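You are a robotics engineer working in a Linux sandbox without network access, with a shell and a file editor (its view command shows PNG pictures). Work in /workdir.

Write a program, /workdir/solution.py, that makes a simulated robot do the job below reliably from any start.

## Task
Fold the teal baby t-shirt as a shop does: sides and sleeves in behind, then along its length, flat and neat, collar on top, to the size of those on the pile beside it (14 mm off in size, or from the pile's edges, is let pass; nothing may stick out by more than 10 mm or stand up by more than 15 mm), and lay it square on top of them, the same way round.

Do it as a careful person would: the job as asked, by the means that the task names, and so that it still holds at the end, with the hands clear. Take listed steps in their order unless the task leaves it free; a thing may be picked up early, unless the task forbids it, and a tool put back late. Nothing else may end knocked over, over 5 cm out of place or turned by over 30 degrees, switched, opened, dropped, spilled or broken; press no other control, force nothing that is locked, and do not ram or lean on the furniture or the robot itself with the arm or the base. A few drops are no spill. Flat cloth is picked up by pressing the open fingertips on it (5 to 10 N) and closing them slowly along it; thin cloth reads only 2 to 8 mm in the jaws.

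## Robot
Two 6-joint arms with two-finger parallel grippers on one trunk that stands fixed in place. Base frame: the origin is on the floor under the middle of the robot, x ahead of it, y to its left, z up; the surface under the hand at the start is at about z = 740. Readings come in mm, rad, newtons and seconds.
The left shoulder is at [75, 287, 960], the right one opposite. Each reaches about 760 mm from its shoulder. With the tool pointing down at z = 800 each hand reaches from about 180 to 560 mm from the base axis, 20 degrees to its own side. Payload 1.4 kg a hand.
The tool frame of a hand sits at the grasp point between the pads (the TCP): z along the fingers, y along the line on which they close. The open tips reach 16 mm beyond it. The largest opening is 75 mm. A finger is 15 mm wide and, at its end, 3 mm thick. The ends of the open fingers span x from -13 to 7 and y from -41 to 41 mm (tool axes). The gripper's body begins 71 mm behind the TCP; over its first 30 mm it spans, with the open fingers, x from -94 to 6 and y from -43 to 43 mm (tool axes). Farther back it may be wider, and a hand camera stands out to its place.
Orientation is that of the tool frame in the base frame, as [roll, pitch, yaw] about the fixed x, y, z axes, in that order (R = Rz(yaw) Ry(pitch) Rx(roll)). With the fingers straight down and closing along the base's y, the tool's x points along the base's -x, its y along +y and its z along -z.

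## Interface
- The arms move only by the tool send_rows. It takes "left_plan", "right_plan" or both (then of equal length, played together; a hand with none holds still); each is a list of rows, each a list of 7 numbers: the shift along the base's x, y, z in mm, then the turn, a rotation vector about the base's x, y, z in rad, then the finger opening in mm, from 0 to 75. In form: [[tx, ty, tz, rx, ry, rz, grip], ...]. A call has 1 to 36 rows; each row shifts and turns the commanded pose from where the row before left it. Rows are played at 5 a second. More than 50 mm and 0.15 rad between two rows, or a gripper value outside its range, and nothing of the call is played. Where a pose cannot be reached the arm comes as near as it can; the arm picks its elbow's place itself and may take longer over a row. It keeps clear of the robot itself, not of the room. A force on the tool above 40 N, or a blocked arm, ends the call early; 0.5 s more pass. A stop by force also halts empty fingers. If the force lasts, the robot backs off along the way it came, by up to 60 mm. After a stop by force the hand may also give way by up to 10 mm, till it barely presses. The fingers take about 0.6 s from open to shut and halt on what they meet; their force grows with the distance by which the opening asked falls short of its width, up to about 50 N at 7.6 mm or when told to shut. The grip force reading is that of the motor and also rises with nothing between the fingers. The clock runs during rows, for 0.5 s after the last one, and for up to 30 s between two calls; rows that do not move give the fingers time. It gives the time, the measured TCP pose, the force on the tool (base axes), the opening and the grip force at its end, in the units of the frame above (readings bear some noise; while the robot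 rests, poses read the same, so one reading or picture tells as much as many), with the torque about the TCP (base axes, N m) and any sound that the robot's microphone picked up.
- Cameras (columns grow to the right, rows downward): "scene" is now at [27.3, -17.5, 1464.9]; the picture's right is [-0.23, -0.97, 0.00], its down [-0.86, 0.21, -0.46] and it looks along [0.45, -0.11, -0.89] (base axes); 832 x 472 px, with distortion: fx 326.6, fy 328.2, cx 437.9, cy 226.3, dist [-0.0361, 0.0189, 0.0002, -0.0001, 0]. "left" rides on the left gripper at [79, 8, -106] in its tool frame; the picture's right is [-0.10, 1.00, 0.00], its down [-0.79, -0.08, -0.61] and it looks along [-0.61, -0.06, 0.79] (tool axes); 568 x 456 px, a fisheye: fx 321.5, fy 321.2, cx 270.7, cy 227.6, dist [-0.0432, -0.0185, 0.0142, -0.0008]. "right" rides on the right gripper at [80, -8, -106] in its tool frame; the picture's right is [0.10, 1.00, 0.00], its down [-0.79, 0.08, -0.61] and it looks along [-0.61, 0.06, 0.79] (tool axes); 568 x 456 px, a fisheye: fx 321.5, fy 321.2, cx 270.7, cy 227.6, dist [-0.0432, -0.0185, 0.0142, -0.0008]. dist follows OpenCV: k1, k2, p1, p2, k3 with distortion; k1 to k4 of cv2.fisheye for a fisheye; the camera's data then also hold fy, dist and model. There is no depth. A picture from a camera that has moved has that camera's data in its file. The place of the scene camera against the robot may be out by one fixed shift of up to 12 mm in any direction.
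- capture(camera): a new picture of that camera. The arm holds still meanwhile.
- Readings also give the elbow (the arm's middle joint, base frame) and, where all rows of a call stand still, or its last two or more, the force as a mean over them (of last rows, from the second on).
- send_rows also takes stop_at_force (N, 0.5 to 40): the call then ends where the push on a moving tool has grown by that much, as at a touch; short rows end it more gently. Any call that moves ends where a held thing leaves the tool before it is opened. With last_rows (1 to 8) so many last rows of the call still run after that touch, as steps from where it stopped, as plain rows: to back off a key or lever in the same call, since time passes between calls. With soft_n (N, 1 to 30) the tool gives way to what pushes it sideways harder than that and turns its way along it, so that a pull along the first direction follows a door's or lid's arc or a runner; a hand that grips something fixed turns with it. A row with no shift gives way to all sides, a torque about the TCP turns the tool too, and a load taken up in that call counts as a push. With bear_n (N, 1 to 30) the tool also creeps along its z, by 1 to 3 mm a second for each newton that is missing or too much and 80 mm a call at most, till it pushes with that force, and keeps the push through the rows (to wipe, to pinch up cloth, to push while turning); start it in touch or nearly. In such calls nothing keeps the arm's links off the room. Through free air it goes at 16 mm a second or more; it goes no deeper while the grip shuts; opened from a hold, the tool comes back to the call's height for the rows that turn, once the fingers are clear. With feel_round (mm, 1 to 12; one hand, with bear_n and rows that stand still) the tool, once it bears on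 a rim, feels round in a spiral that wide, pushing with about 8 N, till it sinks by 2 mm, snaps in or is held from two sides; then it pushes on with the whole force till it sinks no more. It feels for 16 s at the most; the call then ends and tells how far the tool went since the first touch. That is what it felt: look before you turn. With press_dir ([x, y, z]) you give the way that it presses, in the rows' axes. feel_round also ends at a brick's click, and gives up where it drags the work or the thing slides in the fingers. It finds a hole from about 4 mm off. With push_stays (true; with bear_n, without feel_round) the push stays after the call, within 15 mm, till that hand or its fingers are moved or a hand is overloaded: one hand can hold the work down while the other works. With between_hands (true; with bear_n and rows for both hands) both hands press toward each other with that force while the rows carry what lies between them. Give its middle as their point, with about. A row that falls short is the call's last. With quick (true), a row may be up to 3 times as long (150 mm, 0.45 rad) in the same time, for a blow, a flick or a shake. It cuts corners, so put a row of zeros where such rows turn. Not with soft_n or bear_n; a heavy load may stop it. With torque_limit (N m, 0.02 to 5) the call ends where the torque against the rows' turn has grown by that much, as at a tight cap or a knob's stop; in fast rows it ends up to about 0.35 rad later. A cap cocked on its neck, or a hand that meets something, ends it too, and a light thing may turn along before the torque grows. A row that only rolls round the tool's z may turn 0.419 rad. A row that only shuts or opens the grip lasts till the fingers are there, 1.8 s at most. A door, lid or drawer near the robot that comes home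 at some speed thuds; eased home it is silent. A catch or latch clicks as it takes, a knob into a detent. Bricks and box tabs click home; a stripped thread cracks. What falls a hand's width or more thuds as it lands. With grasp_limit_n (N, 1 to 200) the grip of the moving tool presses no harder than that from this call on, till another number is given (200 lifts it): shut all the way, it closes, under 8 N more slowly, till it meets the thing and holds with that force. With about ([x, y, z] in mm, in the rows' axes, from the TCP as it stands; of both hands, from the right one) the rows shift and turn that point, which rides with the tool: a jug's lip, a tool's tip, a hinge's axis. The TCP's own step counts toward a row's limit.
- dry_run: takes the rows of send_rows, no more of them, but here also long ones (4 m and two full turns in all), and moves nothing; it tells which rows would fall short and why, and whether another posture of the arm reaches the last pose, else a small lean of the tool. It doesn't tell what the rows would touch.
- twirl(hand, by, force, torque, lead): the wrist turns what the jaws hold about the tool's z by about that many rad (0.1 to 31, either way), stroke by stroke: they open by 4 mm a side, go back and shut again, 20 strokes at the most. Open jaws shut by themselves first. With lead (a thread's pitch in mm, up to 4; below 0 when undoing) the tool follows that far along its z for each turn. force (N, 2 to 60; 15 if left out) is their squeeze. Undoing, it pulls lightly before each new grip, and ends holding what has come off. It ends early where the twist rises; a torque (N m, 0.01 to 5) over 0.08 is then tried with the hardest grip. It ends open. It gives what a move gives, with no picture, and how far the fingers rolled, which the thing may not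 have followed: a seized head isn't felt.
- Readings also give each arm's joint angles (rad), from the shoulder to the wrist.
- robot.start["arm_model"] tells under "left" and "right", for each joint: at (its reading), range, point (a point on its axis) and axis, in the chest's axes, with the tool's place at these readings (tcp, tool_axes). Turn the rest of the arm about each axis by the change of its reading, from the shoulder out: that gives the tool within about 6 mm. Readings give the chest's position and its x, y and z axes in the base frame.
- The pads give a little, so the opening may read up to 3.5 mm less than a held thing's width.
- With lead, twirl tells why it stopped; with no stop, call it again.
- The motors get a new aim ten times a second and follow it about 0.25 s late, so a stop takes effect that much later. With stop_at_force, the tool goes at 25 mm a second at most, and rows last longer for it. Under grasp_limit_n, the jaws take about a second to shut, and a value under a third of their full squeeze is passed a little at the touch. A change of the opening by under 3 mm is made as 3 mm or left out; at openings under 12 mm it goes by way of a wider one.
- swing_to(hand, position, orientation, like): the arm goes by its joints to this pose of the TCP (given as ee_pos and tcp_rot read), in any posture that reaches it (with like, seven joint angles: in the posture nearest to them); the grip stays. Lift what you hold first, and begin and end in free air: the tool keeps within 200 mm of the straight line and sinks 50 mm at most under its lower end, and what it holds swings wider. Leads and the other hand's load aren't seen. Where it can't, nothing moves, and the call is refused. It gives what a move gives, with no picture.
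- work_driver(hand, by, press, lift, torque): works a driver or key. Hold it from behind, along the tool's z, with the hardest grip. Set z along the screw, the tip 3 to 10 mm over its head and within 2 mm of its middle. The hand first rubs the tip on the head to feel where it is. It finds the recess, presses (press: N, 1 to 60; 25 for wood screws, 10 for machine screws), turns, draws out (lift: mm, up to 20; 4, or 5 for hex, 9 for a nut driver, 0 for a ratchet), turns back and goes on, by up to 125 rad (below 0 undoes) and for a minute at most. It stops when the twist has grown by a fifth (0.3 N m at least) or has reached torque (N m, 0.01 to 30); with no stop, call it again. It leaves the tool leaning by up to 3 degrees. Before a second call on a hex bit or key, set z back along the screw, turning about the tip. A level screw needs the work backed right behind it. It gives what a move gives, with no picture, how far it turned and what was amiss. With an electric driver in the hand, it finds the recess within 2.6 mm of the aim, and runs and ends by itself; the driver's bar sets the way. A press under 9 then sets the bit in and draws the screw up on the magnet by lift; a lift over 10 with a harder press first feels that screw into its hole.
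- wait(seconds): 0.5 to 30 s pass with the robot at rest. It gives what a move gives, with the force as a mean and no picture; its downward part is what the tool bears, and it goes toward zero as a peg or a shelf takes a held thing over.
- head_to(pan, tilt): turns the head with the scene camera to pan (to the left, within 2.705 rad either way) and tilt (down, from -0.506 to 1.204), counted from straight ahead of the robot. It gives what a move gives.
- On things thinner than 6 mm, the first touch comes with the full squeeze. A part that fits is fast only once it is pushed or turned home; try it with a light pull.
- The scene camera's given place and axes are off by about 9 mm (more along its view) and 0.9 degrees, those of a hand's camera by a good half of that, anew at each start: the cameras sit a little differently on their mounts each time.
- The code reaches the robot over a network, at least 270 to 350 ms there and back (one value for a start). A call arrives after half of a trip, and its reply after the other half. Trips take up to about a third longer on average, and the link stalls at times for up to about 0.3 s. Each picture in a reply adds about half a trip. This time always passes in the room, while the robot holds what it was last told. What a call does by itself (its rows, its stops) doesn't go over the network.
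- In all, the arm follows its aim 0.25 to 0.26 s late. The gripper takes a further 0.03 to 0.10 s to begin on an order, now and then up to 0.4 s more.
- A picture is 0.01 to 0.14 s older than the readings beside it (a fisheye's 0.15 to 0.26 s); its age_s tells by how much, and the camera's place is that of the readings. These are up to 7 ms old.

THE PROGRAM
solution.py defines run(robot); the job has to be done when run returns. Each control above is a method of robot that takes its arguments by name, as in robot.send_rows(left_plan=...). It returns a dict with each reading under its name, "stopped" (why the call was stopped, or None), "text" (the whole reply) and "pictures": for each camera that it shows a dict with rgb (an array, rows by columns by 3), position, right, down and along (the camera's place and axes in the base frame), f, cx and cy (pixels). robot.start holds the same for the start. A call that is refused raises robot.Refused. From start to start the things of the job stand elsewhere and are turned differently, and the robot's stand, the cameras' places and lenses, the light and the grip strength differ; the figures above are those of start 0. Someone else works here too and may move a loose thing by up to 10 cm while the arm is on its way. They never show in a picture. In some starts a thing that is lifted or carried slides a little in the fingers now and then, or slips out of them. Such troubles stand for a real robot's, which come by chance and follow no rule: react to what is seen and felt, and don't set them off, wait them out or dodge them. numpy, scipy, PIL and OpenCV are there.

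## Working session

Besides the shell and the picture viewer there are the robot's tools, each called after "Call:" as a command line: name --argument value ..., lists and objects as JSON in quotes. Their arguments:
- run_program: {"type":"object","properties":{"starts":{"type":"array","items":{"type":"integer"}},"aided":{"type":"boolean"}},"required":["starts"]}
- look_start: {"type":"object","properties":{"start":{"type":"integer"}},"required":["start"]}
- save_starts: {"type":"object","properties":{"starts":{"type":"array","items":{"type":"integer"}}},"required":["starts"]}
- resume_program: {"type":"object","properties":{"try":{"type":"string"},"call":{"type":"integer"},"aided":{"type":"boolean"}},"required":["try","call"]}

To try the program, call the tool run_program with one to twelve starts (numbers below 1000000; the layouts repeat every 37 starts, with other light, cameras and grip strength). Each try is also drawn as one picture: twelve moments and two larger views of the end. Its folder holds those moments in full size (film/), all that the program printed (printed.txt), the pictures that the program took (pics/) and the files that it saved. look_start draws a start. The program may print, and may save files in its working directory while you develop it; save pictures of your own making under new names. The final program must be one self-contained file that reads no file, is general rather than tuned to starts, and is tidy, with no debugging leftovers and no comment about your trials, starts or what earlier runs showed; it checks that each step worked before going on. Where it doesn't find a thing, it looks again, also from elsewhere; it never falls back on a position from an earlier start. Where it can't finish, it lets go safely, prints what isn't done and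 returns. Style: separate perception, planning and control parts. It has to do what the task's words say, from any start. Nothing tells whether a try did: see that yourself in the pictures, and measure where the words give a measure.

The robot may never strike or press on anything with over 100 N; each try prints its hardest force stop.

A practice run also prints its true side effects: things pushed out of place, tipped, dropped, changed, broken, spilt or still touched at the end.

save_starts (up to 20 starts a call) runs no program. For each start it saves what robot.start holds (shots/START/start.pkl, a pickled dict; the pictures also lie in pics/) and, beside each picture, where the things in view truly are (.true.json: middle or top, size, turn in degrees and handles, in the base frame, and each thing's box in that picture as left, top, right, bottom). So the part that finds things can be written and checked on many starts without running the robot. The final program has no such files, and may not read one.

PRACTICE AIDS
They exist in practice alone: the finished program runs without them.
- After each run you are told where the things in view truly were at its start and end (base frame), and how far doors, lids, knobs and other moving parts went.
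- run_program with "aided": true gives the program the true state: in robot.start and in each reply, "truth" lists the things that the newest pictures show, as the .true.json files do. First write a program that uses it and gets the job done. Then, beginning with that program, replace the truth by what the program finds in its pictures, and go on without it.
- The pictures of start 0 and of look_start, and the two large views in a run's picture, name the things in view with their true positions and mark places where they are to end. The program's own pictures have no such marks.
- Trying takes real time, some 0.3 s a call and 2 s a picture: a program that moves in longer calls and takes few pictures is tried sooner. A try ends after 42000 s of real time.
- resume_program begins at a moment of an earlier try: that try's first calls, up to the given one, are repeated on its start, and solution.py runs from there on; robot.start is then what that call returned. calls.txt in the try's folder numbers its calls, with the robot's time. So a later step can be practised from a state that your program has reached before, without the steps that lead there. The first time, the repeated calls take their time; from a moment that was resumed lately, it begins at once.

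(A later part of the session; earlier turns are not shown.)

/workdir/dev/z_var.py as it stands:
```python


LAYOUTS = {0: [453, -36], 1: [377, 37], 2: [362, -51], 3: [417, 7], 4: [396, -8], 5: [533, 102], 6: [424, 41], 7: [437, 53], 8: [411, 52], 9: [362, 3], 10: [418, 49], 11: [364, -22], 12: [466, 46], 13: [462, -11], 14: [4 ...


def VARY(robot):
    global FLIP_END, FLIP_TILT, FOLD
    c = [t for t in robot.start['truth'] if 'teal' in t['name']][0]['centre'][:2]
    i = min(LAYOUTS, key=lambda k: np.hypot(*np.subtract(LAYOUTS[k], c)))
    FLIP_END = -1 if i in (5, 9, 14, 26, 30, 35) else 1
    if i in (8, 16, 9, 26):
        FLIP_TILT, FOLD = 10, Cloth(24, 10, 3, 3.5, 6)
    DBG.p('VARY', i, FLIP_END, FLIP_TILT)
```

View /workdir/dev/m.png

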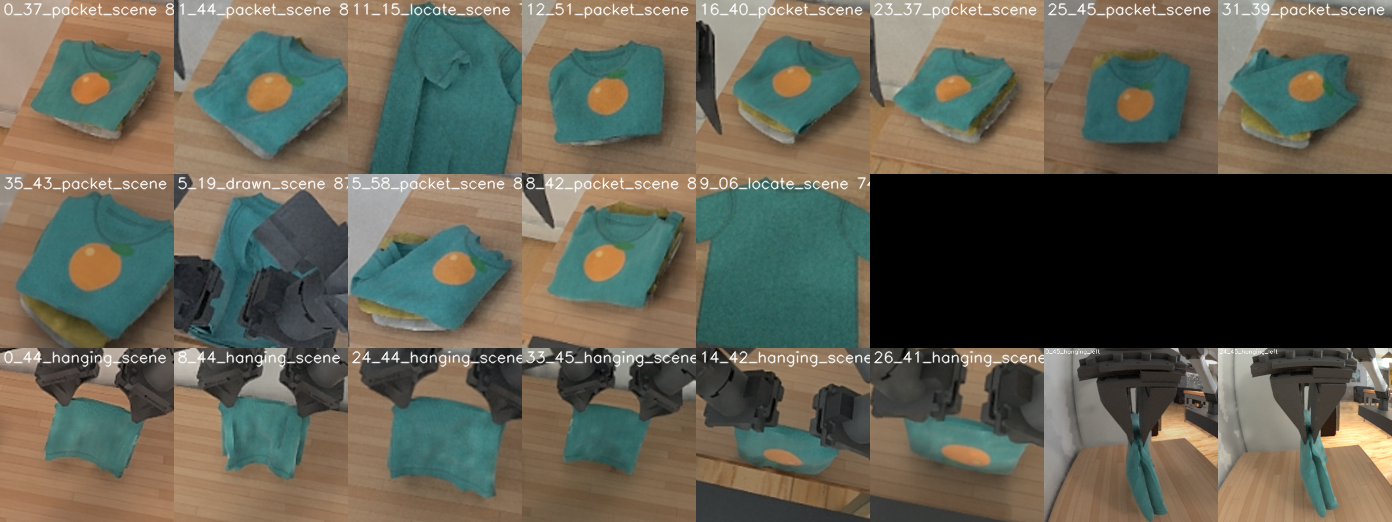

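```bash
cd /workdir/dev; ls; wc -l a_geom.py b_see.py c_kin.py d_plan.py e_ctl.py z_dbg.py z_var.py j_job.py; cat j_job.py
```

```text
a_geom.py
all.sh
b_see.py
c_kin.py
cal.pkl
cal.py
cal2.pkl
cal2.py
cal3.py
cal4.pkl
cal4.py
cal5.pkl
cal5.py
cal6.py
cal7.pkl
cal7.py
cal8.py
cam.py
d_plan.py
e_ctl.py
ed.py
fake.py
fit3.py
fit4.py
fitcol.py
fitcol2.py
fres.py
j_job.py
kin.py
layouts.json
lg.sh
lib.py
m.png
mk.sh
old2
old3
old4
old5
old_c_kin12.py
old_d_plan12.py
old_exp11.py
old_exp12.py
old_exp8.py
old_exp9.py
show.py
six.py
st.py
summ.py
t.py
t2.py
t3.py
t4.py
t5.py
t6.py
t7.py
v.py
x_cal.py
x_exp.py
x_pin.py
x_probe.py
x_probe2.py
x_res.py
x_turn.py
z_dbg.py
z_lay.py
z_var.py
  176 a_geom.py
  359 b_see.py
  178 c_kin.py
  236 d_plan.py
  137 e_ctl.py
   52 z_dbg.py
   13 z_var.py
  316 j_job.py
 1467 total


# ----------------------------------------------------------------------------------------------------- the job

class Job:
    """frame: where the shirt lies. shape: its outline in that frame when it was last seen whole."""

    def __init__(self, robot):
        self.arms, self.eyes = Arms(robot), Eyes(robot)
        self.frame, self.shape = Frame((0, 0), 0), SHIRT
        self.crease = CREASE.copy()
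        self.pile = self.size = None

    def steps(self):
        return [("finding the shirt", self.survey),
                ("making room for the hands", self.make_room),
                ("folding in the left side", lambda: self.fold_side("left")),
                ("folding in the right side", lambda: self.fold_side("right")),
                ("folding the shirt along its length", self.fold_length),
                *[("turning the shirt round", self.turn_round),
                ("turning the shirt face up", self.turn_over)][::FLIP_END],
                ("laying the shirt on the pile", self.lay_on_pile),
                ("patting the shirt flat and square", self.finish)]

    def attempt(self, step):
        for tries_left in (2, 1, 0):
            try:
                return step()
            except Again as reason:
                DBG.p('AGAIN', reason)  # DEV
                if not tries_left:
                    raise Trouble(reason) from reason
                self.arms.back_off()

    # Looking

    def locate(self, height=4):
        """Finds the shirt as it was last left, wherever it now lies."""
        DBG.tag = 'locate'  # DEV
        patch = self.eyes.shirt(height)
        fit = place_shape(self.shape, patch, self.frame.angle)
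        DBG.p('locate', self.frame.local(fit.frame.origin), fit.frame.angle / DEG, round(100 * fit.share))  # DEV
        if fit.share < 0.6:
            raise Trouble("the shirt does not lie as it should")
        self.frame, self.shape = fit.frame, fit.frame.local(patch.outline)
        return patch

    def follow(self, height, unchanged, guess=None, reach=25):
        """Follows the shirt by that part of its rim which has kept its shape, while the arms hide some of it."""
        patch, guess = self.eyes.shirt(height), guess or self.frame
        fit = match(self.shape, patch.rim(unchanged(*guess.local(patch.points).T)), guess, reach, 0.14)
        DBG.p('follow', DBG.tag, self.frame.local(fit.frame.origin), (fit.frame.angle - self.frame.angle) / DEG, round(100 * fit.share))  # DEV
        self.frame = fit.frame if fit.share > 0.6 else guess
        return patch

    def survey(self):
        """Finds the shirt and the table, and from the hands' pictures of the shirt where the hands really are."""
        arms, eyes = self.arms, self.eyes
        arms.park()
        DBG.tag = 'start'  # DEV
        frame, edges = eyes.flat_shirt()
        arms.room = Room(*edges, arms.room.errors, 30)
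        sightings = [eyes.sighting("scene")]
        DBG.tag = 'cal'  # DEV
        for hand in HANDS:
            for lookout in LOOKOUTS:
                path = plan_lookout(arms.room, hand, arms.aim, frame, lookout)
                if path and arms.play({hand: path[1:] + path[-1:] * 2}):
                    sightings.append(eyes.sighting(hand, arms.read(hand)))
            arms.park([hand])
        calibration, share = calibrate(sightings, frame)
        DBG.p('CALIBRATED', len(sightings), round(100 * share), *[e.turns / DEG for e in calibration.errors.values()])  # DEV
        if share < 0.85 or min(sum(s.camera == hand for s in sightings) for hand in HANDS) < 3:
            raise Again("the pictures of the shirt do not agree")
        eyes.calibration = calibration
        DBG.tag = 'start'  # DEV
        self.frame, edges = eyes.flat_shirt()
        arms.room = Room(*edges, calibration.errors)
        DBG.p('room', edges, self.frame.origin, self.frame.angle / DEG)  # DEV

    # Taking hold

    def take(self, grabs):
        """Each hand pinches, deeper each time, until its jaws read enough cloth."""
        arms, empty = self.arms, grabs
        arms.hover({h: grab.closing()[0] for h, grab in grabs.items()}, 26)
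        DBG.tag = 'hover'  # DEV
        if self.eyes.has_moved(is_teal):
            raise Again("the shirt has moved")
        for attempt in range(3):
            if attempt:
                for grab in empty.values():
                    grab.bite_deeper()
                arms.move({h: grab.letting_go(arms.aim[h]) for h, grab in empty.items()})
            arms.pinch(empty)
            DBG.pinched(self, empty, attempt)  # DEV
            empty = {h: grab for h, grab in empty.items()
                     if not grab.cloth.holds * (1 - 0.15 * attempt) <= arms.opening(h) < 18}
            if not empty:
                return
        raise Again("the fingers get no hold of the cloth")

    # Folding

    def fold_side(self, side):
        arms, k = self.arms, SIDE[side]
        self.locate()

        def other_side(u, v):
            return k * v < 45

        loose = self.crease + [5, 8]
        paths = arms.plan(side_moves(side, self.frame, loose), 28, 45)
        grabs = {h: Grab(self.frame.world(uv), -k * self.frame.v, paths[h][0].angles, self.frame.world(SHIRT), SINGLE)
                 for h, (uv, _) in side_holds(side).items()}
        self.take(grabs)
        DBG.tag = 'pinched'  # DEV
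        self.follow(4, other_side)
        arms.carry(arms.plan(side_moves(side, self.frame, loose, arms.aim), 24))
        DBG.tag = 'held'  # DEV
        before = self.frame
        excess = self.follow(4, other_side).crease(self.frame, side) - self.crease
        DBG.p('HELD', side, 'wish', self.crease, 'excess', excess, [arms.opening(h) for h in grabs])  # DEV
        arms.play(arms.plan(tightening_moves(side, before, self.frame, excess, arms.aim), 10))
        arms.release(grabs, 22, 22)
        DBG.tag = 'folded'  # DEV
        patch = self.follow(4, other_side)
        shape, crease = self.frame.local(patch.outline), patch.crease(self.frame, side)
        DBG.p('FOLDED', side, crease, 'max', (k * shape[:, 1]).max())  # DEV
        if (k * shape[:, 1]).max() > 110 or np.isnan(crease).any():
            raise Again("the side has not stayed folded")
        self.shape, self.crease = shape, np.clip(2 * CREASE - crease, CREASE - 6, CREASE + 5)

    def slide(self, spots, shift, support=0.0):
        """Fingertips press on the cloth at these spots and take it along."""
        arms = self.arms
        arms.press_along({h: pressing_track(at_height(self.frame.world(uv), support + 5), self.frame.angle, shift)
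                          for h, uv in spots.items()}, 4)
        arms.park(spots)
        DBG.p('SLID', shift)  # DEV

    def make_room(self):
        """A hem close to the robot leaves the hands no room: the shirt is drawn away by its shoulders."""
        self.locate()
        too_near = min(NEAREST_HEM, self.arms.room.far - 395) - self.frame.world([[0, 70], [0, -70]])[:, 0].min()
        if too_near > 8:
            self.slide({h: (290, SIDE[h] * 85) for h in HANDS}, too_near * self.frame.u)

    def take_end(self, frame, shape, cloth, tilt, end):
        """Both hands take the corners of the shirt's nearer (-1) or farther (1) end."""
        holds = end_holds(shape, cloth, end)
        paths = self.arms.plan(end_stances(frame, holds, tilt, end), hover=45 + 0.45 * tilt)
        grabs = {h: Grab(frame.world(holds[h]), -end * frame.u, paths[h][0].angles, frame.world(shape), cloth) for h in HANDS}
        self.take(grabs)
        return grabs, {h: frame.local(grab.spot) for h, grab in grabs.items()}

    def fold_length(self):
        """The hem is lifted, which draws the collar into reach, and laid over to it."""
        arms = self.arms
        patch = self.locate()
        frame = self.frame = match(STRIP, patch.rim(), self.frame, 20, 0.1).frame
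        self.shape = frame.local(patch.outline)
        grabs, holds = self.take_end(frame, self.shape, HEM, 4, -1)
        back = frame.world([HEM.bite, 0])[0] - 255
        tops = {h: at_height(frame.world(uv + [-back, 2 * SIDE[h]]), 124) for h, uv in holds.items()}
        arms.carry(arms.plan(end_lifts(frame, arms.aim, tops), 30))
        DBG.tag = 'drawn'  # DEV
        self.follow(4, lambda u, v: u > 200, Frame(frame.world([-back - 55, 0]), frame.angle), 50)
        goals = {h: np.array([HEM_GOAL - u, v + 4 * SIDE[h]]) for h, (u, v) in holds.items()}
        run = HEM_GOAL / 2 - HEM.bite
        arms.carry(arms.plan(end_lays(self.frame, arms.aim, goals, run, 0.9 * run, 15), 32, 20))
        DBG.look(self, 'hemheld')  # DEV
        arms.release(grabs, 26, 22)
        self.check_packet()

    # Stacking

    def find_packet(self, support=0.0):
        DBG.tag = 'packet'  # DEV
        self.frame, self.shape = self.eyes.packet(support, self.frame.angle)
        self.size = np.ptp(self.shape, axis=0)
        DBG.p('PACKET', self.frame.origin, self.frame.angle / DEG, self.size)  # DEV

    def check_packet(self):
        self.find_packet()
        if abs(self.size - PILE_SIZE).max() > 35:
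            raise (Again if self.size[0] > 320 else Trouble)("the shirt has not come out at the size of the pile")

    def turn_round(self):
        """Turns the folded shirt half round, at a place where both hands can get at it."""
        arms, hand = self.arms, "left"
        DBG.tag = 'pile'  # DEV
        place = flipping_place(arms.room, self.eyes.pile(), 350 if FLIP_END > 0 else 385)
        goal = Frame(place.origin, place.angle * (FLIP_END < 0) + np.pi * (FLIP_END > 0))
        for _ in range(3):
            self.find_packet()
            if abs(wrapped(goal.angle - self.frame.angle)) < 16 * DEG and np.linalg.norm(goal.origin - self.frame.origin) < 35:
                self.frame.angle = wrapped(self.frame.angle)
                return
            arms.press_along({hand: turning_track(self.frame, goal)}, 4)
            arms.park([hand])
            self.frame = goal
        raise Trouble("the folded shirt does not turn under the fingers")

    def turn_over(self):
        """The folded shirt is lifted by its fold until it hangs, and laid down on its other face."""
        arms, end = self.arms, FLIP_END
        DBG.tag = 'pile'  # DEV
        place = flipping_place(arms.room, self.eyes.pile(), 365 if end > 0 else 395)
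        place = Frame(place.origin, place.angle * (end > 0))
        self.find_packet()
        frame, shape = Frame(self.frame.origin, wrapped(self.frame.angle - np.pi * (end > 0))), -end * self.shape
        grabs, holds = self.take_end(frame, shape, FOLD, FLIP_TILT, end)
        goals = {h: np.array([-u, v + 2 * SIDE[h]]) for h, (u, v) in holds.items()}
        run, height = FLIP_WAY[0]
        tops = {h: at_height(place.world(uv + [end * run, 0]), height) for h, uv in goals.items()}
        arms.carry(arms.plan(end_lifts(place, arms.aim, tops), 25))
        DBG.look(self, 'hanging'); DBG.look(self, 'hanging', 'left')  # DEV
        arms.carry(arms.plan(flip_lays(place, arms.aim, goals, end), 22, 20))
        DBG.p('FLIPPED', [np.round(p.angles / DEG) for p in arms.aim.values()], [arms.opening(h) for h in HANDS]); DBG.look(self, 'flipheld')  # DEV
        arms.release(grabs, 28, 24)
        self.frame = Frame(place.origin, place.angle + np.pi * (end < 0))
        self.check_packet()

    def lay_on_pile(self):
        arms = self.arms
        DBG.tag = 'pile'  # DEV
        self.pile = self.eyes.pile()
        DBG.p('PILE', self.pile.origin, self.pile.angle / DEG)  # DEV
        self.find_packet()
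        packet, outline = self.frame, self.frame.world(self.shape)
        holds = edge_holds(self.shape, self.pile)
        paths, short = plan_carry(arms.room, packet, holds, self.pile)
        DBG.spare(arms.room, paths); DBG.p('SHORT', short)  # DEV
        grabs = {h: Grab(packet.world(holds[h]), -SIDE[h] * packet.v, paths[h][0].angles, outline, PACKET) for h in HANDS}
        self.take(grabs)
        for grab in grabs.values():
            grab.sense *= -1
        DBG.tag = 'scooped'  # DEV
        if (abs(self.pile.local(self.eyes.pile_outline())) - PILE_SIZE / 2).max() > 12:
            arms.release(grabs, 24, 30)
            raise Again("the pile has moved")
        paths = {h: [arms.aim[h]] + path[1:] for h, path in paths.items()}
        arms.carry(paths)
        self.straighten({h: path[-3:] for h, path in paths.items()}, short)
        if short:
            arms.release({"right": grabs.pop("right")}, 24, 30)
            self.draw_on(short)
        arms.release(grabs, 24, 30)

    def error_on_pile(self):
        """Where the shirt lies in the pile's frame, and how it is turned against it."""
        DBG.tag = 'laid'  # DEV
        self.frame, self.shape = self.eyes.packet(PILE_TOP, self.pile.angle)
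        self.size = np.ptp(self.shape, axis=0)
        DBG.p('LAID', self.pile.local(self.frame.origin), (self.frame.angle - self.pile.angle) / DEG, self.size)  # DEV
        return self.pile.local(self.frame.origin), self.frame.angle - self.pile.angle

    def straighten(self, descents, short):
        """Looks at the shirt while it is still held, and if need be raises it and lays it down anew."""
        for _ in range(2):
            off, turned = self.error_on_pile()
            off = np.clip(off * [1, not short], -30, 30)
            if np.linalg.norm(off) < 4 and abs(turned) < 2.5 * DEG:
                return
            lifts = {h: path[-2::-1] for h, path in descents.items()}
            descents = {h: [p.corrected(self.frame.origin, -self.pile.turned(off), -turned) for p in path]
                        for h, path in descents.items()}
            if not self.arms.play({h: lifts[h] + path + path[-1:] for h, path in descents.items()}):
                self.arms.play({h: path[-1:] * 2 for h, path in descents.items()})
                return

    def draw_on(self, short):
        """The left hand alone draws the shirt the rest of the way onto the pile."""
        arms, hand = self.arms, "left"
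        DBG.look(self, 'laid')  # DEV
        step = short - 10
        for _ in range(3):
            arms.carry(arms.plan({hand: drawing_move(arms.aim[hand], step * self.pile.v)}, 10))
            step = -self.error_on_pile()[0][1]
            if step < 3:
                return

    def finish(self):
        arms, hand = self.arms, "left"
        if np.linalg.norm(self.error_on_pile()[0]) > 50:
            raise Trouble("the shirt does not lie on the pile")
        DBG.p('RESULT')  # DEV
        for uv in ((35, 38), (35, -38), (-55, -38), (-55, 38)):
            spot = at_height(self.frame.world(uv), PILE_TOP + 11)
            arms.press_along({hand: pressing_track(spot, self.frame.angle, opening=45)}, 6)
        arms.park([hand])
        self.error_on_pile()
        seen = self.pile.local(self.frame.world(self.shape))
        off = max(abs(np.append(seen.max(0), -seen.min(0)) - np.tile(PILE_SIZE / 2, 2)).max(), abs(self.size - PILE_SIZE).max())
        DBG.p('FINAL', seen.min(0), seen.max(0), 'off', off)  # DEV
        DBG.end(self)  # DEV
        if off > 14:
            raise Trouble(f"it lies on the pile, but is {off:.0f} mm off the pile's size or edges")


def run(robot):
    DBG.begin(robot)  # DEV
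    job = Job(robot)
    steps = job.steps()
    for done, (_, step) in enumerate(steps):
        try:
            job.attempt(step)
        except (Trouble, robot.Refused) as reason:
            DBG.p('GIVE UP', reason)  # DEV
            job.arms.back_off()
            print(f"Not done: {', '.join(name for name, _ in steps[done:])} ({reason}).")
            return
        except Exception:  # DEV
            import traceback; DBG.p(traceback.format_exc()); print('crashed'); return  # DEV
    print("The shirt is folded and lies on the pile.")
```

```bash
cd /workdir/dev; cat d_plan.py
```

```text
# --------------------------------------------------------------------------------------- planning: the cloth

PARK = {"left": Pose([265, 420, 965], [30 * DEG, 0, 0], 40), "right": Pose([198, -220, 985], [0, 12 * DEG, 0], 40)}
CREASE = np.array([77.0, 80.0])  # from the shirt's middle to a side fold, near the hem and near the shoulder
CREASE_AT = (50.0, 280.0)
CUFF_HOLD, CORNER_HOLD = np.array([252.0, 184.0]), np.array([26.0, 117.0])
END_HOLD = 16.0  # in from the sides, where the hands hold an end of the shirt
HEM_GOAL = 340.0  # where the hem comes to lie, from where it was
TURN_HOLD = np.array([-22.0, 0.0])  # from the folded shirt's middle
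NEAREST_HEM = 246.0
FLIP_WAY = (200, 172), (180, 152), (135, 128), (0, 12)  # the held fold's way down: still to go, height
TRAIL = 6.0

# bite: of the inner fingertip from the rim; gap: of the outer one; thick: the cloth under the lower one;
# holds: the least reading of a good pinch; force: with which the fingertips press.
Cloth = namedtuple("Cloth", "bite gap thick holds force")
SINGLE, HEM = Cloth(18, 9, 1.5, 1.0, 6), Cloth(21, 12, 1.5, 2.2, 6)
FOLD, PACKET = Cloth(28, 11, 0, 3.5, 2), Cloth(28, 11, 0, 4.2, 2)
FLIP_END, FLIP_TILT = 1, 35

# Poses from which a hand looks at the flat shirt: along it, to the hand's side, up; yaw, lean and tilt in degrees.
LOOKOUTS = ((30, 170, 90, -45, 0, 0), (60, 130, 90, -90, 0, -35), (170, 160, 100, -90, 5, 0), (110, 70, 80, 0, 0, -45),
            (0, 60, 110, -10, -5, 0), (40, -20, 75, 10, -5, 0), (10, -160, 100, 45, 0, 0))


def plan_lookout(room, hand, poses, frame, lookout):
    """The path of one hand to a lookout while the other stays, or None if there is no room for it."""
    u, v, height, *angles = np.multiply(lookout, [1, SIDE[hand], 1, SIDE[hand], 1, SIDE[hand]])
    goal = Pose(at_height(frame.world([u + max(265 - frame.origin[0], 0), v]), height), np.multiply(angles, DEG), 60)
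    path = plan_moves(room, {hand: Move(poses[hand], goal, free_goal=(0.3, 0.3, 0.3), roam=45.0)}, still=poses)[hand]
    spare = room.spare_along({hand: path, other(hand): [poses[other(hand)]] * len(path)})
    return path if (spare > np.minimum(spare[:, :1], 0) - 4).all() else None


class Grab:
    """A pinch of an edge: the inner fingertip presses on the spot, the outer one sweeps in from beyond the rim."""

    def __init__(self, spot, inward, angles, outline, cloth):
        self.spot, self.cloth = np.array(spot, float), cloth
        self.sense = np.sign(closing_line(angles) @ inward)
        self.yaw, self.lean, self.tilt = angles[0], angles[1], self.sense * angles[2]
        self.inward = level(self.sense * closing_line(angles))
        self.opening = 20.0
        while self.opening < min(48 / np.cos(self.tilt), 70) and any(
                cv2.pointPolygonTest(outline.astype(np.float32), self.spot + beside * heading(self.yaw) - (
                    self.opening + 1.5) * np.cos(self.tilt) * self.inward[:2], True) > -cloth.gap for beside in (-6, 0, 6)):
            self.opening += 1

    def closing(self):
        low = self.cloth.thick + 4 * abs(np.sin(self.lean))
        return [Pose(at_height(self.spot, low + (grip / 2 + 2) * abs(np.sin(self.tilt)))
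                     - self.inward * (grip / 2 + 1.5 + 0.1 * (self.opening - grip)) * np.cos(self.tilt),
                     [self.yaw, self.lean, self.sense * self.tilt], grip)
                for grip in np.linspace(self.opening, 0, int(self.opening / 5.2) + 1)]

    def letting_go(self, pose):
        """From a pinch that has missed, back up to where the next one begins."""
        start = self.closing()[0]
        return [pose.toward(start, 0.4).moved(8 * UP), start.moved(12 * UP), start.moved(20 * UP)]

    def bite_deeper(self):
        self.spot += 3 * self.inward[:2]
        self.opening = min(self.opening + 4, 75)
        self.tilt -= 3 * DEG * (self.cloth is SINGLE)


def reflect(point, a, b):
    along, d = unit(np.subtract(b, a)), np.subtract(point, a)
    return a + 2 * (d @ along) * along - d


def fold_way(here, flat, goal, height, fullness=1.6):
    """The way of a held edge over its fold line, from here on: short of taut, so that the rest is not dragged."""
    s = np.linspace(-1, 1, 81)[:, None]
    power = np.where(s < 0, 1.4, fullness)
    way = flat + (s + 1) / 2 * (goal - flat) + height * (1 - abs(s) ** power) ** (1 / power) * UP
    return np.vstack([here, way[np.argmin(np.linalg.norm(way - here, axis=1)) + 3:]])


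def side_holds(side):
    """Where the hands hold one side of the shirt, and how they are turned there: at the cuff and near the hem."""
    k = SIDE[side]
    return {side: (CUFF_HOLD * [1, k], k * 20 * DEG), other(side): (CORNER_HOLD * [1, k], k * 25 * DEG)}


def side_moves(side, frame, crease, held=None):
    """Both hands take one side over the crease: from where they hold it, or else from where they should."""
    k, moves = SIDE[side], {}
    for hand, (uv, yaw) in side_holds(side).items():
        end = reflect(uv, *np.transpose([CREASE_AT, k * crease]))
        flat = at_height(frame.world(uv), 0)
        goal = at_height(frame.world(end), 15 + (hand == side) + 3 * (hand == side == "right"))
        start = held[hand] if held else Pose(flat, [frame.angle + yaw, 0, 0], 0)
        turn = 0.15 if hand == side else 0.35
        moves[hand] = Move(start, Pose(goal, [2 * frame.angle - start.angles[0], 0, k * 18 * DEG], 0),
                           (0, 0, 0) if held else (turn, 0.35, 0), (turn, 0.4, 0.3), sweep=0 if held else 17 * k,
                           way=fold_way(start.tip, flat, goal, 0.42 * np.linalg.norm(uv - end)))
    return moves


def tightening_moves(side, before, frame, excess, held):
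    """The held side follows the shirt along its length, and is drawn on by twice what its crease lies too far out."""
    excess, moves = np.nan_to_num(np.where(np.isnan(excess), excess[::-1], excess)) + 2, {}
    for hand, pull in zip((other(side), side), np.clip(excess, -2, 12)):
        pose = held[hand]
        shift = frame.turned([(before.local(pose.tip) - frame.local(pose.tip))[0], -2 * SIDE[side] * pull])
        moves[hand] = Move(pose, pose.moved(level(shift)), free_goal=(0.1, 0.2, 0.15))
    return moves


def end_angles(hand, frame, tilt):
    """A hand at an end of the shirt closes along it and leans in from its own side. tilt: the nearer finger lower."""
    return np.array([frame.angle - SIDE[hand] * 90 * DEG, 30 * DEG, SIDE[hand] * tilt * DEG])


def end_holds(shape, cloth, end):
    """Where the hands hold the corners of a shape's nearer (-1) or farther (1) end."""
    holds, (u, v) = {}, (shape * [end, 1]).T
    for hand, k in SIDE.items():
        across = np.median(k * v[(abs(u.max() - 45 - u) < 15) & (k * v > 30)]) - END_HOLD
        holds[hand] = np.array([end * (u[abs(k * v - across) < 5].max() - cloth.bite), k * across])
    return holds


def end_stances(frame, holds, tilt, end):
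    poses = {h: Pose(at_height(frame.world(uv), 0), end_angles(h, frame, -end * tilt), 0) for h, uv in holds.items()}
    free = 0.12, 0.12, 0.1 * (end > 0)
    return {h: Move(p, p, free, free, sweep=18 * end * SIDE[h]) for h, p in poses.items()}


def end_lifts(frame, held, tops):
    """The held end goes up to where the hands point down."""
    return {h: Move(pose, Pose(tops[h], end_angles(h, frame, 0), 0), free_goal=(0.15, 0.2, 0.3),
                    way=[pose.tip, pose.tip + 25 * UP, tops[h]]) for h, pose in held.items()}


def end_lays(frame, held, goals, run, height, tilt):
    """The held end comes down at its goals, on an arch whose top lies run before them."""
    moves = {}
    for hand, uv in goals.items():
        goal = at_height(frame.world(uv), 24)
        way = fold_way(held[hand].tip, at_height(frame.world(uv - [2 * run, 0]), 0), goal, height)
        moves[hand] = Move(held[hand], Pose(goal, end_angles(hand, frame, -tilt), 0), free_goal=(0.15, 0.2, 0.4), way=way)
    return moves


def flip_lays(frame, held, goals, end):
    """The hanging shirt is drawn over the table as it comes down, so that its loose ends trail."""
    moves = {}
    for hand, uv in goals.items():
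        way = [held[hand].tip] + [at_height(frame.world(uv + [end * run, 0]), z) for run, z in FLIP_WAY[1:]]
        moves[hand] = Move(held[hand], Pose(way[-1], end_angles(hand, frame, end * 35), 0), free_goal=(0.15, 0.2, 0.4), way=way)
    return moves


def pressing_track(spot, yaw, shift=(0, 0), opening=72):
    """Both fingertips stay on the cloth, so the hand keeps its angles. The soft arm trails its aim, which goes on."""
    goal = spot + level(np.add(shift, TRAIL * unit(shift)))
    return Track([spot, goal], [(yaw, 0, 0)] * 2, [(0.4, 0, 0), (0, 0.3, 0)], opening)


def turning_track(packet, goal):
    """Two fingertips turn the folded shirt while they take it round in circles: sliding cloth turns without twisting."""
    turn = 1.065 * wrapped(goal.angle - packet.angle)
    laps = max(0.7 * abs(turn), 1.0)
    s = np.linspace(0, 1, 61)
    radius = 40 * np.minimum(4 * laps * np.minimum(s, 1 - s), 1)
    start, end = packet.world(TURN_HOLD), goal.world(TURN_HOLD)
    way = start + s[:, None] * (end - start) + (radius * heading(np.sign(turn) * 2 * np.pi * laps * s)).T
    angles = (-0.6 + (s[:, None] - 0.5) * turn) * [1, 0, 0]
    leans = [(0, 0.3, 0), (s[:, None] - 0.5) * [0, 0.4, 0]]
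    return Track([at_height(xy, 5) for xy in way], angles, [(0.4, 0, 0)] + leans, 72)


def flipping_place(room, pile, x):
    """Where the folded shirt is to lie for both hands to get at its ends and its sides."""
    return Frame([x, min(pile.origin[1] - 290, max(room.right + 220, 10))], 0.3 * pile.angle)


def carrying_tracks(packet, holds, goal):
    """Both hands take the folded shirt by its sides and carry it onto the pile; it hangs as a shallow trough."""
    tracks = {}
    shares = np.array([0, 0, 0.15, 0.5, 0.85, 1, 1])
    heights = [3, 36, 86, 96, 91, PILE_TOP + 36, PILE_TOP + 9]
    closer = np.array([0, 2, 3, 3, 2, -1, -4])
    tilts = np.array([45, 50, 55, 55, 55, 58, 62]) * DEG
    for hand, uv in holds.items():
        k = SIDE[hand]
        frames = [Frame(packet.origin + share * (goal.origin - packet.origin),
                        packet.angle + share * (goal.angle - packet.angle)) for share in shares]
        way = [at_height(frame.world(uv - [0, k * c]), z) for frame, c, z in zip(frames, closer, heights)]
        angles = [(frame.angle, 0, -k * tilt) for frame, tilt in zip(frames, tilts)]
        changes = [weight * change for weight, sizes in ((np.ones((7, 1)), (18, 10, 3)), (shares[:, None], (10, 10, 8)))
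                   for change in np.diag(sizes) * DEG]
        tracks[hand] = Track(way, angles, changes, 0)
    return tracks


def right_arm_stretch(frame):
    return np.linalg.norm(frame.world([0, -55]) - SHOULDER["right"][:2])


def edge_holds(shape, pile):
    """Where the hands hold the folded shirt's sides; for a far pile, the right one holds nearer to the fold."""
    along = {"left": 6, "right": -16} if right_arm_stretch(pile) > 750 else {"left": 12, "right": 12}
    return {h: np.array([u, SIDE[h] * ((SIDE[h] * shape[abs(shape[:, 0] - u) < 20, 1]).max() - PACKET.bite)])
            for h, u in along.items()}


def plan_carry(room, packet, holds, pile):
    """The paths onto the pile, and by how much they stop to the right of it because the right hand reaches no farther."""
    for short in range(0, 170, 12):
        goal = Frame(pile.world([0, -short]), pile.angle)
        if right_arm_stretch(goal) < 790:
            paths = plan_moves(room, carrying_tracks(packet, holds, goal), 36, 30)
            if room.spare_along({"right": paths["right"][-3:]}).min() > 3:
                return paths, short
    raise Trouble("the pile is out of reach")


def drawing_move(held, shift):
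    """The held edge is drawn along just over the pile."""
    goal = held.moved(level(shift))
    return Move(held, goal, free_goal=(0.2, 0.3, 0.4), way=[held.tip, held.tip + 6 * UP, goal.tip + 6 * UP, goal.tip])


def release_moves(grab, pose, opening, out):
    """The jaws open without lifting the cloth's edge, then sweep outward over it and rise."""
    across = grab.sense * pose.axes[:, 1]
    outward = unit(level(across))
    opens = [pose.moved(-across * (grip - 4) / 2 + outward * shift, grip)
             for grip, shift in ((0.55 * opening, 0.18 * opening), (opening, 0.4 * opening))]
    way = [opens[-1].tip + a * outward + b * UP for a, b in ((0, 0), (0.75 * out, 3), (out, 14), (out - 6, 42))]
    return opens, Move(opens[-1], Pose(way[-1], pose.angles * [1, 1, 0.7], opening), free_goal=(0.1, 0.3, 0.5), way=way)
```

```bash
cd /workdir/dev; cat e_ctl.py; cat z_dbg.py z_var.py
```

```text
# ----------------------------------------------------------------------------------------------------- control

class Arms:
    """Plays paths of real poses. command: what the robot was last told, in terms of its own readings."""

    def __init__(self, robot):
        self.robot, self.reading = robot, robot.start
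        self.room = Room(900, -600, Calibration().errors)
        self.command = {h: self.read(h) for h in HANDS}
        DBG.arms = self  # DEV

    def real(self, hand, pose):
        return convert(self.room.errors[hand].real, [pose])[0]

    @property
    def aim(self):
        return {h: self.real(h, pose) for h, pose in self.command.items()}

    def read(self, hand):
        axes = Rotation.from_euler("xyz", self.reading[hand + "_tcp_rot"]).as_matrix()
        return Pose(self.reading[hand + "_ee_pos"] + axes @ TIP, tool_angles(axes), min(75.0, self.opening(hand)))

    def opening(self, hand):
        return float(self.reading[hand + "_opening"])

    def plan(self, moves, step=42.0, hover=0.0):
        return DBG.spare(self.room, plan_moves(self.room, moves, step, hover, self.aim))  # DEV
        return plan_moves(self.room, moves, step, hover, self.aim)

    def route(self, goals, starts=None):
        """Free paths to these poses, clear of the room and of the other arm."""
        paths = self.plan({h: Move((starts or self.aim)[h], goal, roam=45.0) for h, goal in goals.items()})
        return {h: path[1:] for h, path in paths.items()}

    def play(self, paths, **options):
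        """True if all rows were played; otherwise the aims are set to where the hands are."""
        dense = {h: [self.aim[h]] for h in paths}
        for k in range(max(len(path) for path in paths.values())):
            goals = {h: path[min(k, len(path) - 1)] for h, path in paths.items()}
            count = max(len(line(dense[h][-1], goal)) for h, goal in goals.items())
            for h, goal in goals.items():
                dense[h] += line(dense[h][-1], goal, least=count)
        told = {h: [self.command[h]] + convert(self.room.errors[h].read, path[1:]) for h, path in dense.items()}
        rows = {h: [[*(b.tcp - a.tcp), *turn_between(a.axes, b.axes), float(np.clip(b.grip, 0, 75))]
                    for a, b in zip(path, path[1:])] for h, path in told.items()}
        for first in range(0, len(next(iter(rows.values()))), 36):
            plans = {h + "_plan": np.array(r[first:first + 36]).tolist() for h, r in rows.items()}
            self.reading = self.robot.send_rows(**plans, **options)
            for h, path in told.items():
                self.command[h] = path[min(first + 36, len(path) - 1)]
            DBG.call(self, dense, options)  # DEV
            if self.reading["stopped"] or "out of reach" in self.reading["text"]:
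                for h in paths:
                    self.command[h] = self.read(h).moved(grip=self.command[h].grip)
                return False
        return True

    def move(self, paths):
        if not self.play(paths):
            raise Again("a hand was stopped on its way")

    def bear(self, paths, force):
        """Plays the paths with the fingertips pressing down."""
        played = self.play(paths, bear_n=force, press_dir=[0, 0, -1])
        for h in paths:
            self.command[h] = self.command[h].moved((self.read(h).tip[2] - 6 * played - self.command[h].tip[2]) * UP)
        return played

    def park(self, hands=HANDS, rise=0.0):
        lifted = {h: self.aim[h].moved(rise * UP) for h in hands}
        way = self.route({h: PARK[h] for h in hands}, lifted)
        self.move({h: [lifted[h]] * (rise > 0) + way[h] for h in hands})

    def back_off(self):
        """Opens the hands where they are and takes them out of the way."""
        low = [h for h in HANDS if self.aim[h].tip[2] < TABLE_Z + 150]
        self.play({h: [self.aim[h].moved(6 * UP, max(self.aim[h].grip, 24))] * 3 for h in HANDS})
        if low:
            self.play({h: line(self.aim[h], self.aim[h].moved(45 * UP), 15) for h in low})
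        self.play(self.route(PARK))

    def hover(self, poses, height):
        way = self.route({h: p.moved((height + 16) * UP) for h, p in poses.items()})
        self.move({h: way[h] + [p.moved(height * UP)] for h, p in poses.items()})

    def touch(self, hand, pose):
        """Feels down for the table, on which the hand should stand in this pose, and sets its known height right."""
        for _ in range(2):
            start = self.aim[hand]
            met = not self.play({hand: line(start, pose.moved(-18 * UP), 1.5)}, stop_at_force=12)
            if start.tip[2] - self.aim[hand].tip[2] > 2:
                break
        DBG.p('touch', hand, met, self.aim[hand].tip[2] - pose.tip[2])  # DEV
        if met:
            self.room.errors[hand].shift -= np.clip(self.aim[hand].tip[2] - pose.tip[2], -8, 8) * UP

    def pinch(self, grabs):
        """Sets the open fingertips on the cloth, presses, and closes them along it."""
        closing = {h: grab.closing() for h, grab in grabs.items()}
        self.move({h: [poses[0].moved(z * UP) for z in (20, 15, 12, 10)] for h, poses in closing.items()})
        for hand, poses in closing.items():
            self.touch(hand, poses[0])
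        paths = {h: poses[:1] * 3 + poses + [poses[-1].moved(0.3 * grabs[h].inward)] for h, poses in closing.items()}
        force = max(grab.cloth.force for grab in grabs.values())
        if not self.bear(paths, force):
            self.bear({h: [p for p in path if p.grip <= self.opening(h)] + path[-1:] for h, path in paths.items()}, force)

    def carry(self, paths):
        """Moves held cloth. If a hold is lost before most of the way is done, the cloth is laid back."""
        if self.play({h: path[1:] + path[-1:] for h, path in paths.items()}):
            if all(self.opening(h) > 0.5 for h in paths):
                return
        hand, path = next(iter(paths.items()))
        done = int(np.argmin([np.linalg.norm(p.tip - self.aim[hand].tip) for p in path]))
        DBG.p('CARRY STOPPED', done, len(path))  # DEV
        if done > 0.7 * len(path):
            self.play({h: path[done:] for h, path in paths.items()})
            return
        self.play({h: path[done::-1] for h, path in paths.items()})
        raise Again("the cloth slipped out of the fingers")

    def release(self, grabs, opening, out):
        steps = {h: release_moves(grab, self.aim[h], opening, out) for h, grab in grabs.items()}
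        away = self.plan({h: move for h, (_, move) in steps.items()}, 14)
        way = self.route({h: PARK[h] for h in grabs}, {h: away[h][-1] for h in grabs})
        if not self.play({h: steps[h][0] + away[h][1:] + way[h] for h in grabs}):
            self.back_off()

    def press_along(self, tracks, force):
        """Sets the fingertips on the cloth, takes it along the tracks and rises from it."""
        paths = self.plan(tracks, 13, 40)
        way = self.route({h: path[0].moved(50 * UP) for h, path in paths.items()})
        self.move({h: way[h] + [path[0].moved(z * UP) for z in (30, 15, 5)] for h, path in paths.items()})
        self.bear({h: path[:1] * 5 + path[1:] + path[-1:] for h, path in paths.items()}, force)
        self.move({h: [self.aim[h].moved(z * UP) for z in (25, 50)] for h in paths})


class Dbg:
    def __init__(s):
        s.f = open('log.txt', 'w'); s.t0 = time.time(); s.n = 0; s.arms = None; s.tag = ''; s.calls = 0
    def p(s, *a):
        print(*[np.round(x, 1) if isinstance(x, (np.ndarray, float)) else x for x in a], file=s.f, flush=True)
    def begin(s, robot):
        if 'VARY' in globals(): VARY(robot)
    def call(s, arms, paths, options):
        r = arms.reading
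        out = '  t%.1f w%.0f n%d %s' % (r['time_s'], time.time() - s.t0, max(map(len, paths.values())), ','.join(options)[:4])
        for h in paths:
            m = arms.real(h, arms.read(h)); a = arms.aim[h]
            out += ' |%s tip %s err %s r%s F %s op %.1f' % (h[0], m.tip.round(0), (m.tip - a.tip).round(1), (turn_between(a.axes, m.axes) / DEG).round(0), np.round(r[h + '_force']), arms.opening(h))
        stop = r['stopped'] or ''
        print(out.replace('. ', ' ').replace('.]', ']').replace('  ', ' '), 'touch' if 'as much as was asked' in stop else stop and 'STOP ' + stop, file=s.f, flush=True)
        extra = [l for l in r['text'].split('\n') if 'reach' in l]
        if extra: s.p('   REACH', str(extra)[:300])
    def spare(s, room, paths):
        a = room.spare({h: (np.array([q.tip for q in p]), np.array([q.angles for q in p])) for h, p in paths.items()})
        i, j = np.unravel_index(a.argmin(), a.shape)
        names = [h[0] + n for h in paths for n in ('Reach', 'Furn', 'Table', 'Body', 'Fold')] + ['AA', 'AA', 'HH']
        if a.min() < 1: s.p('   SPARE', round(a.min()), names[i], '%d/%d' % (j, a.shape[1]), s.tag)
        return paths
    def snap(s, robot, cam):
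        import pickle
        r = robot.capture(camera=cam); s.n += 1
        with open('snap_%02d_%s_%s.pkl' % (s.n, s.tag, cam), 'wb') as f:
            pickle.dump(dict(pic=r['pictures'][cam], truth=r.get('truth'), reading={k: v for k, v in (s.arms.reading if s.arms else {}).items() if k not in ('pictures', 'text', 'truth')}), f)
        t = {x['name'].split()[x['name'].startswith('folded')]: x for x in r.get('truth') or []}
        s.last = t.get('teal')
        if cam == 'scene' and 'teal' in t and 'yellow' in t:
            s.p('   TRUE', s.tag, str([t['teal'].get(k) for k in ('centre', 'top_z', 'neck')]).replace('.0', ''), 'pile', str(t['yellow']['centre'][:2] + [t['yellow']['yaw'] + 90]).replace('.0', ''))
        return r
    def look(s, job, tag, cam='scene'):
        s.tag = tag; s.snap(job.arms.robot, cam)
    def pinched(s, job, grabs, attempt):
        for h, g in grabs.items():
            s.p('PINCH', h, attempt, job.arms.opening(h), 'yaw', round(g.yaw / DEG), 'lean', round(g.lean / DEG), 'tilt', round(g.tilt / DEG), 'open', g.opening, 'z', job.arms.real(h, job.arms.read(h)).tip[2] - TABLE_Z)
            if job.arms.opening(h) < g.cloth.holds or g.cloth is not SINGLE: s.look(job, 'shut', h)
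    def end(s, job):
        arms, P = job.arms, job.pile
        if not job.arms.robot.start.get('truth'): return
        p = Pose(at_height(P.origin - 60 * P.v - 390 * heading(66 * DEG), 90), [66 * DEG, 32 * DEG, 0], 75)
        p.tip[0] = max(p.tip[0], 260)
        path = arms.plan({'right': Move(arms.aim['right'], p, free_goal=(.2, .2, .2), roam=45)})
        if arms.room.spare({'right': (np.array([q.tip for q in path['right']]), np.array([q.angles for q in path['right']]))}).min() > 0:
            arms.play({'right': path['right'][1:]}); s.look(job, 'side', 'right')


DBG = Dbg()


LAYOUTS = {0: [453, -36], 1: [377, 37], 2: [362, -51], 3: [417, 7], 4: [396, -8], 5: [533, 102], 6: [424, 41], 7: [437, 53], 8: [411, 52], 9: [362, 3], 10: [418, 49], 11: [364, -22], 12: [466, 46], 13: [462, -11], 14: [460, -58], 15: [456, -61], 16: [465, 84], 17: [420, -5], 18: [423, 45], 19: [435, 55], 20: [497, 29], 21: [435, -53], 22: [381, -70], 23: [533, 48], 24: [488, 102], 25: [511, -9], 26: [444, 42], 27: [362, -53], 28: [403, 0], 29: [417, -7], 30: [522, 39], 31: [395, -51], 32: [389, 5], 33: [457, -99], 34: [455, -63], 35: [361, -45], 36: [455, 48]}


def VARY(robot):
    global FLIP_END, FLIP_TILT, FOLD
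    c = [t for t in robot.start['truth'] if 'teal' in t['name']][0]['centre'][:2]
    i = min(LAYOUTS, key=lambda k: np.hypot(*np.subtract(LAYOUTS[k], c)))
    FLIP_END = -1 if i in (5, 9, 14, 26, 30, 35) else 1
    if i in (8, 16, 9, 26):
        FLIP_TILT, FOLD = 10, Cloth(24, 10, 3, 3.5, 6)
    DBG.p('VARY', i, FLIP_END, FLIP_TILT)
```

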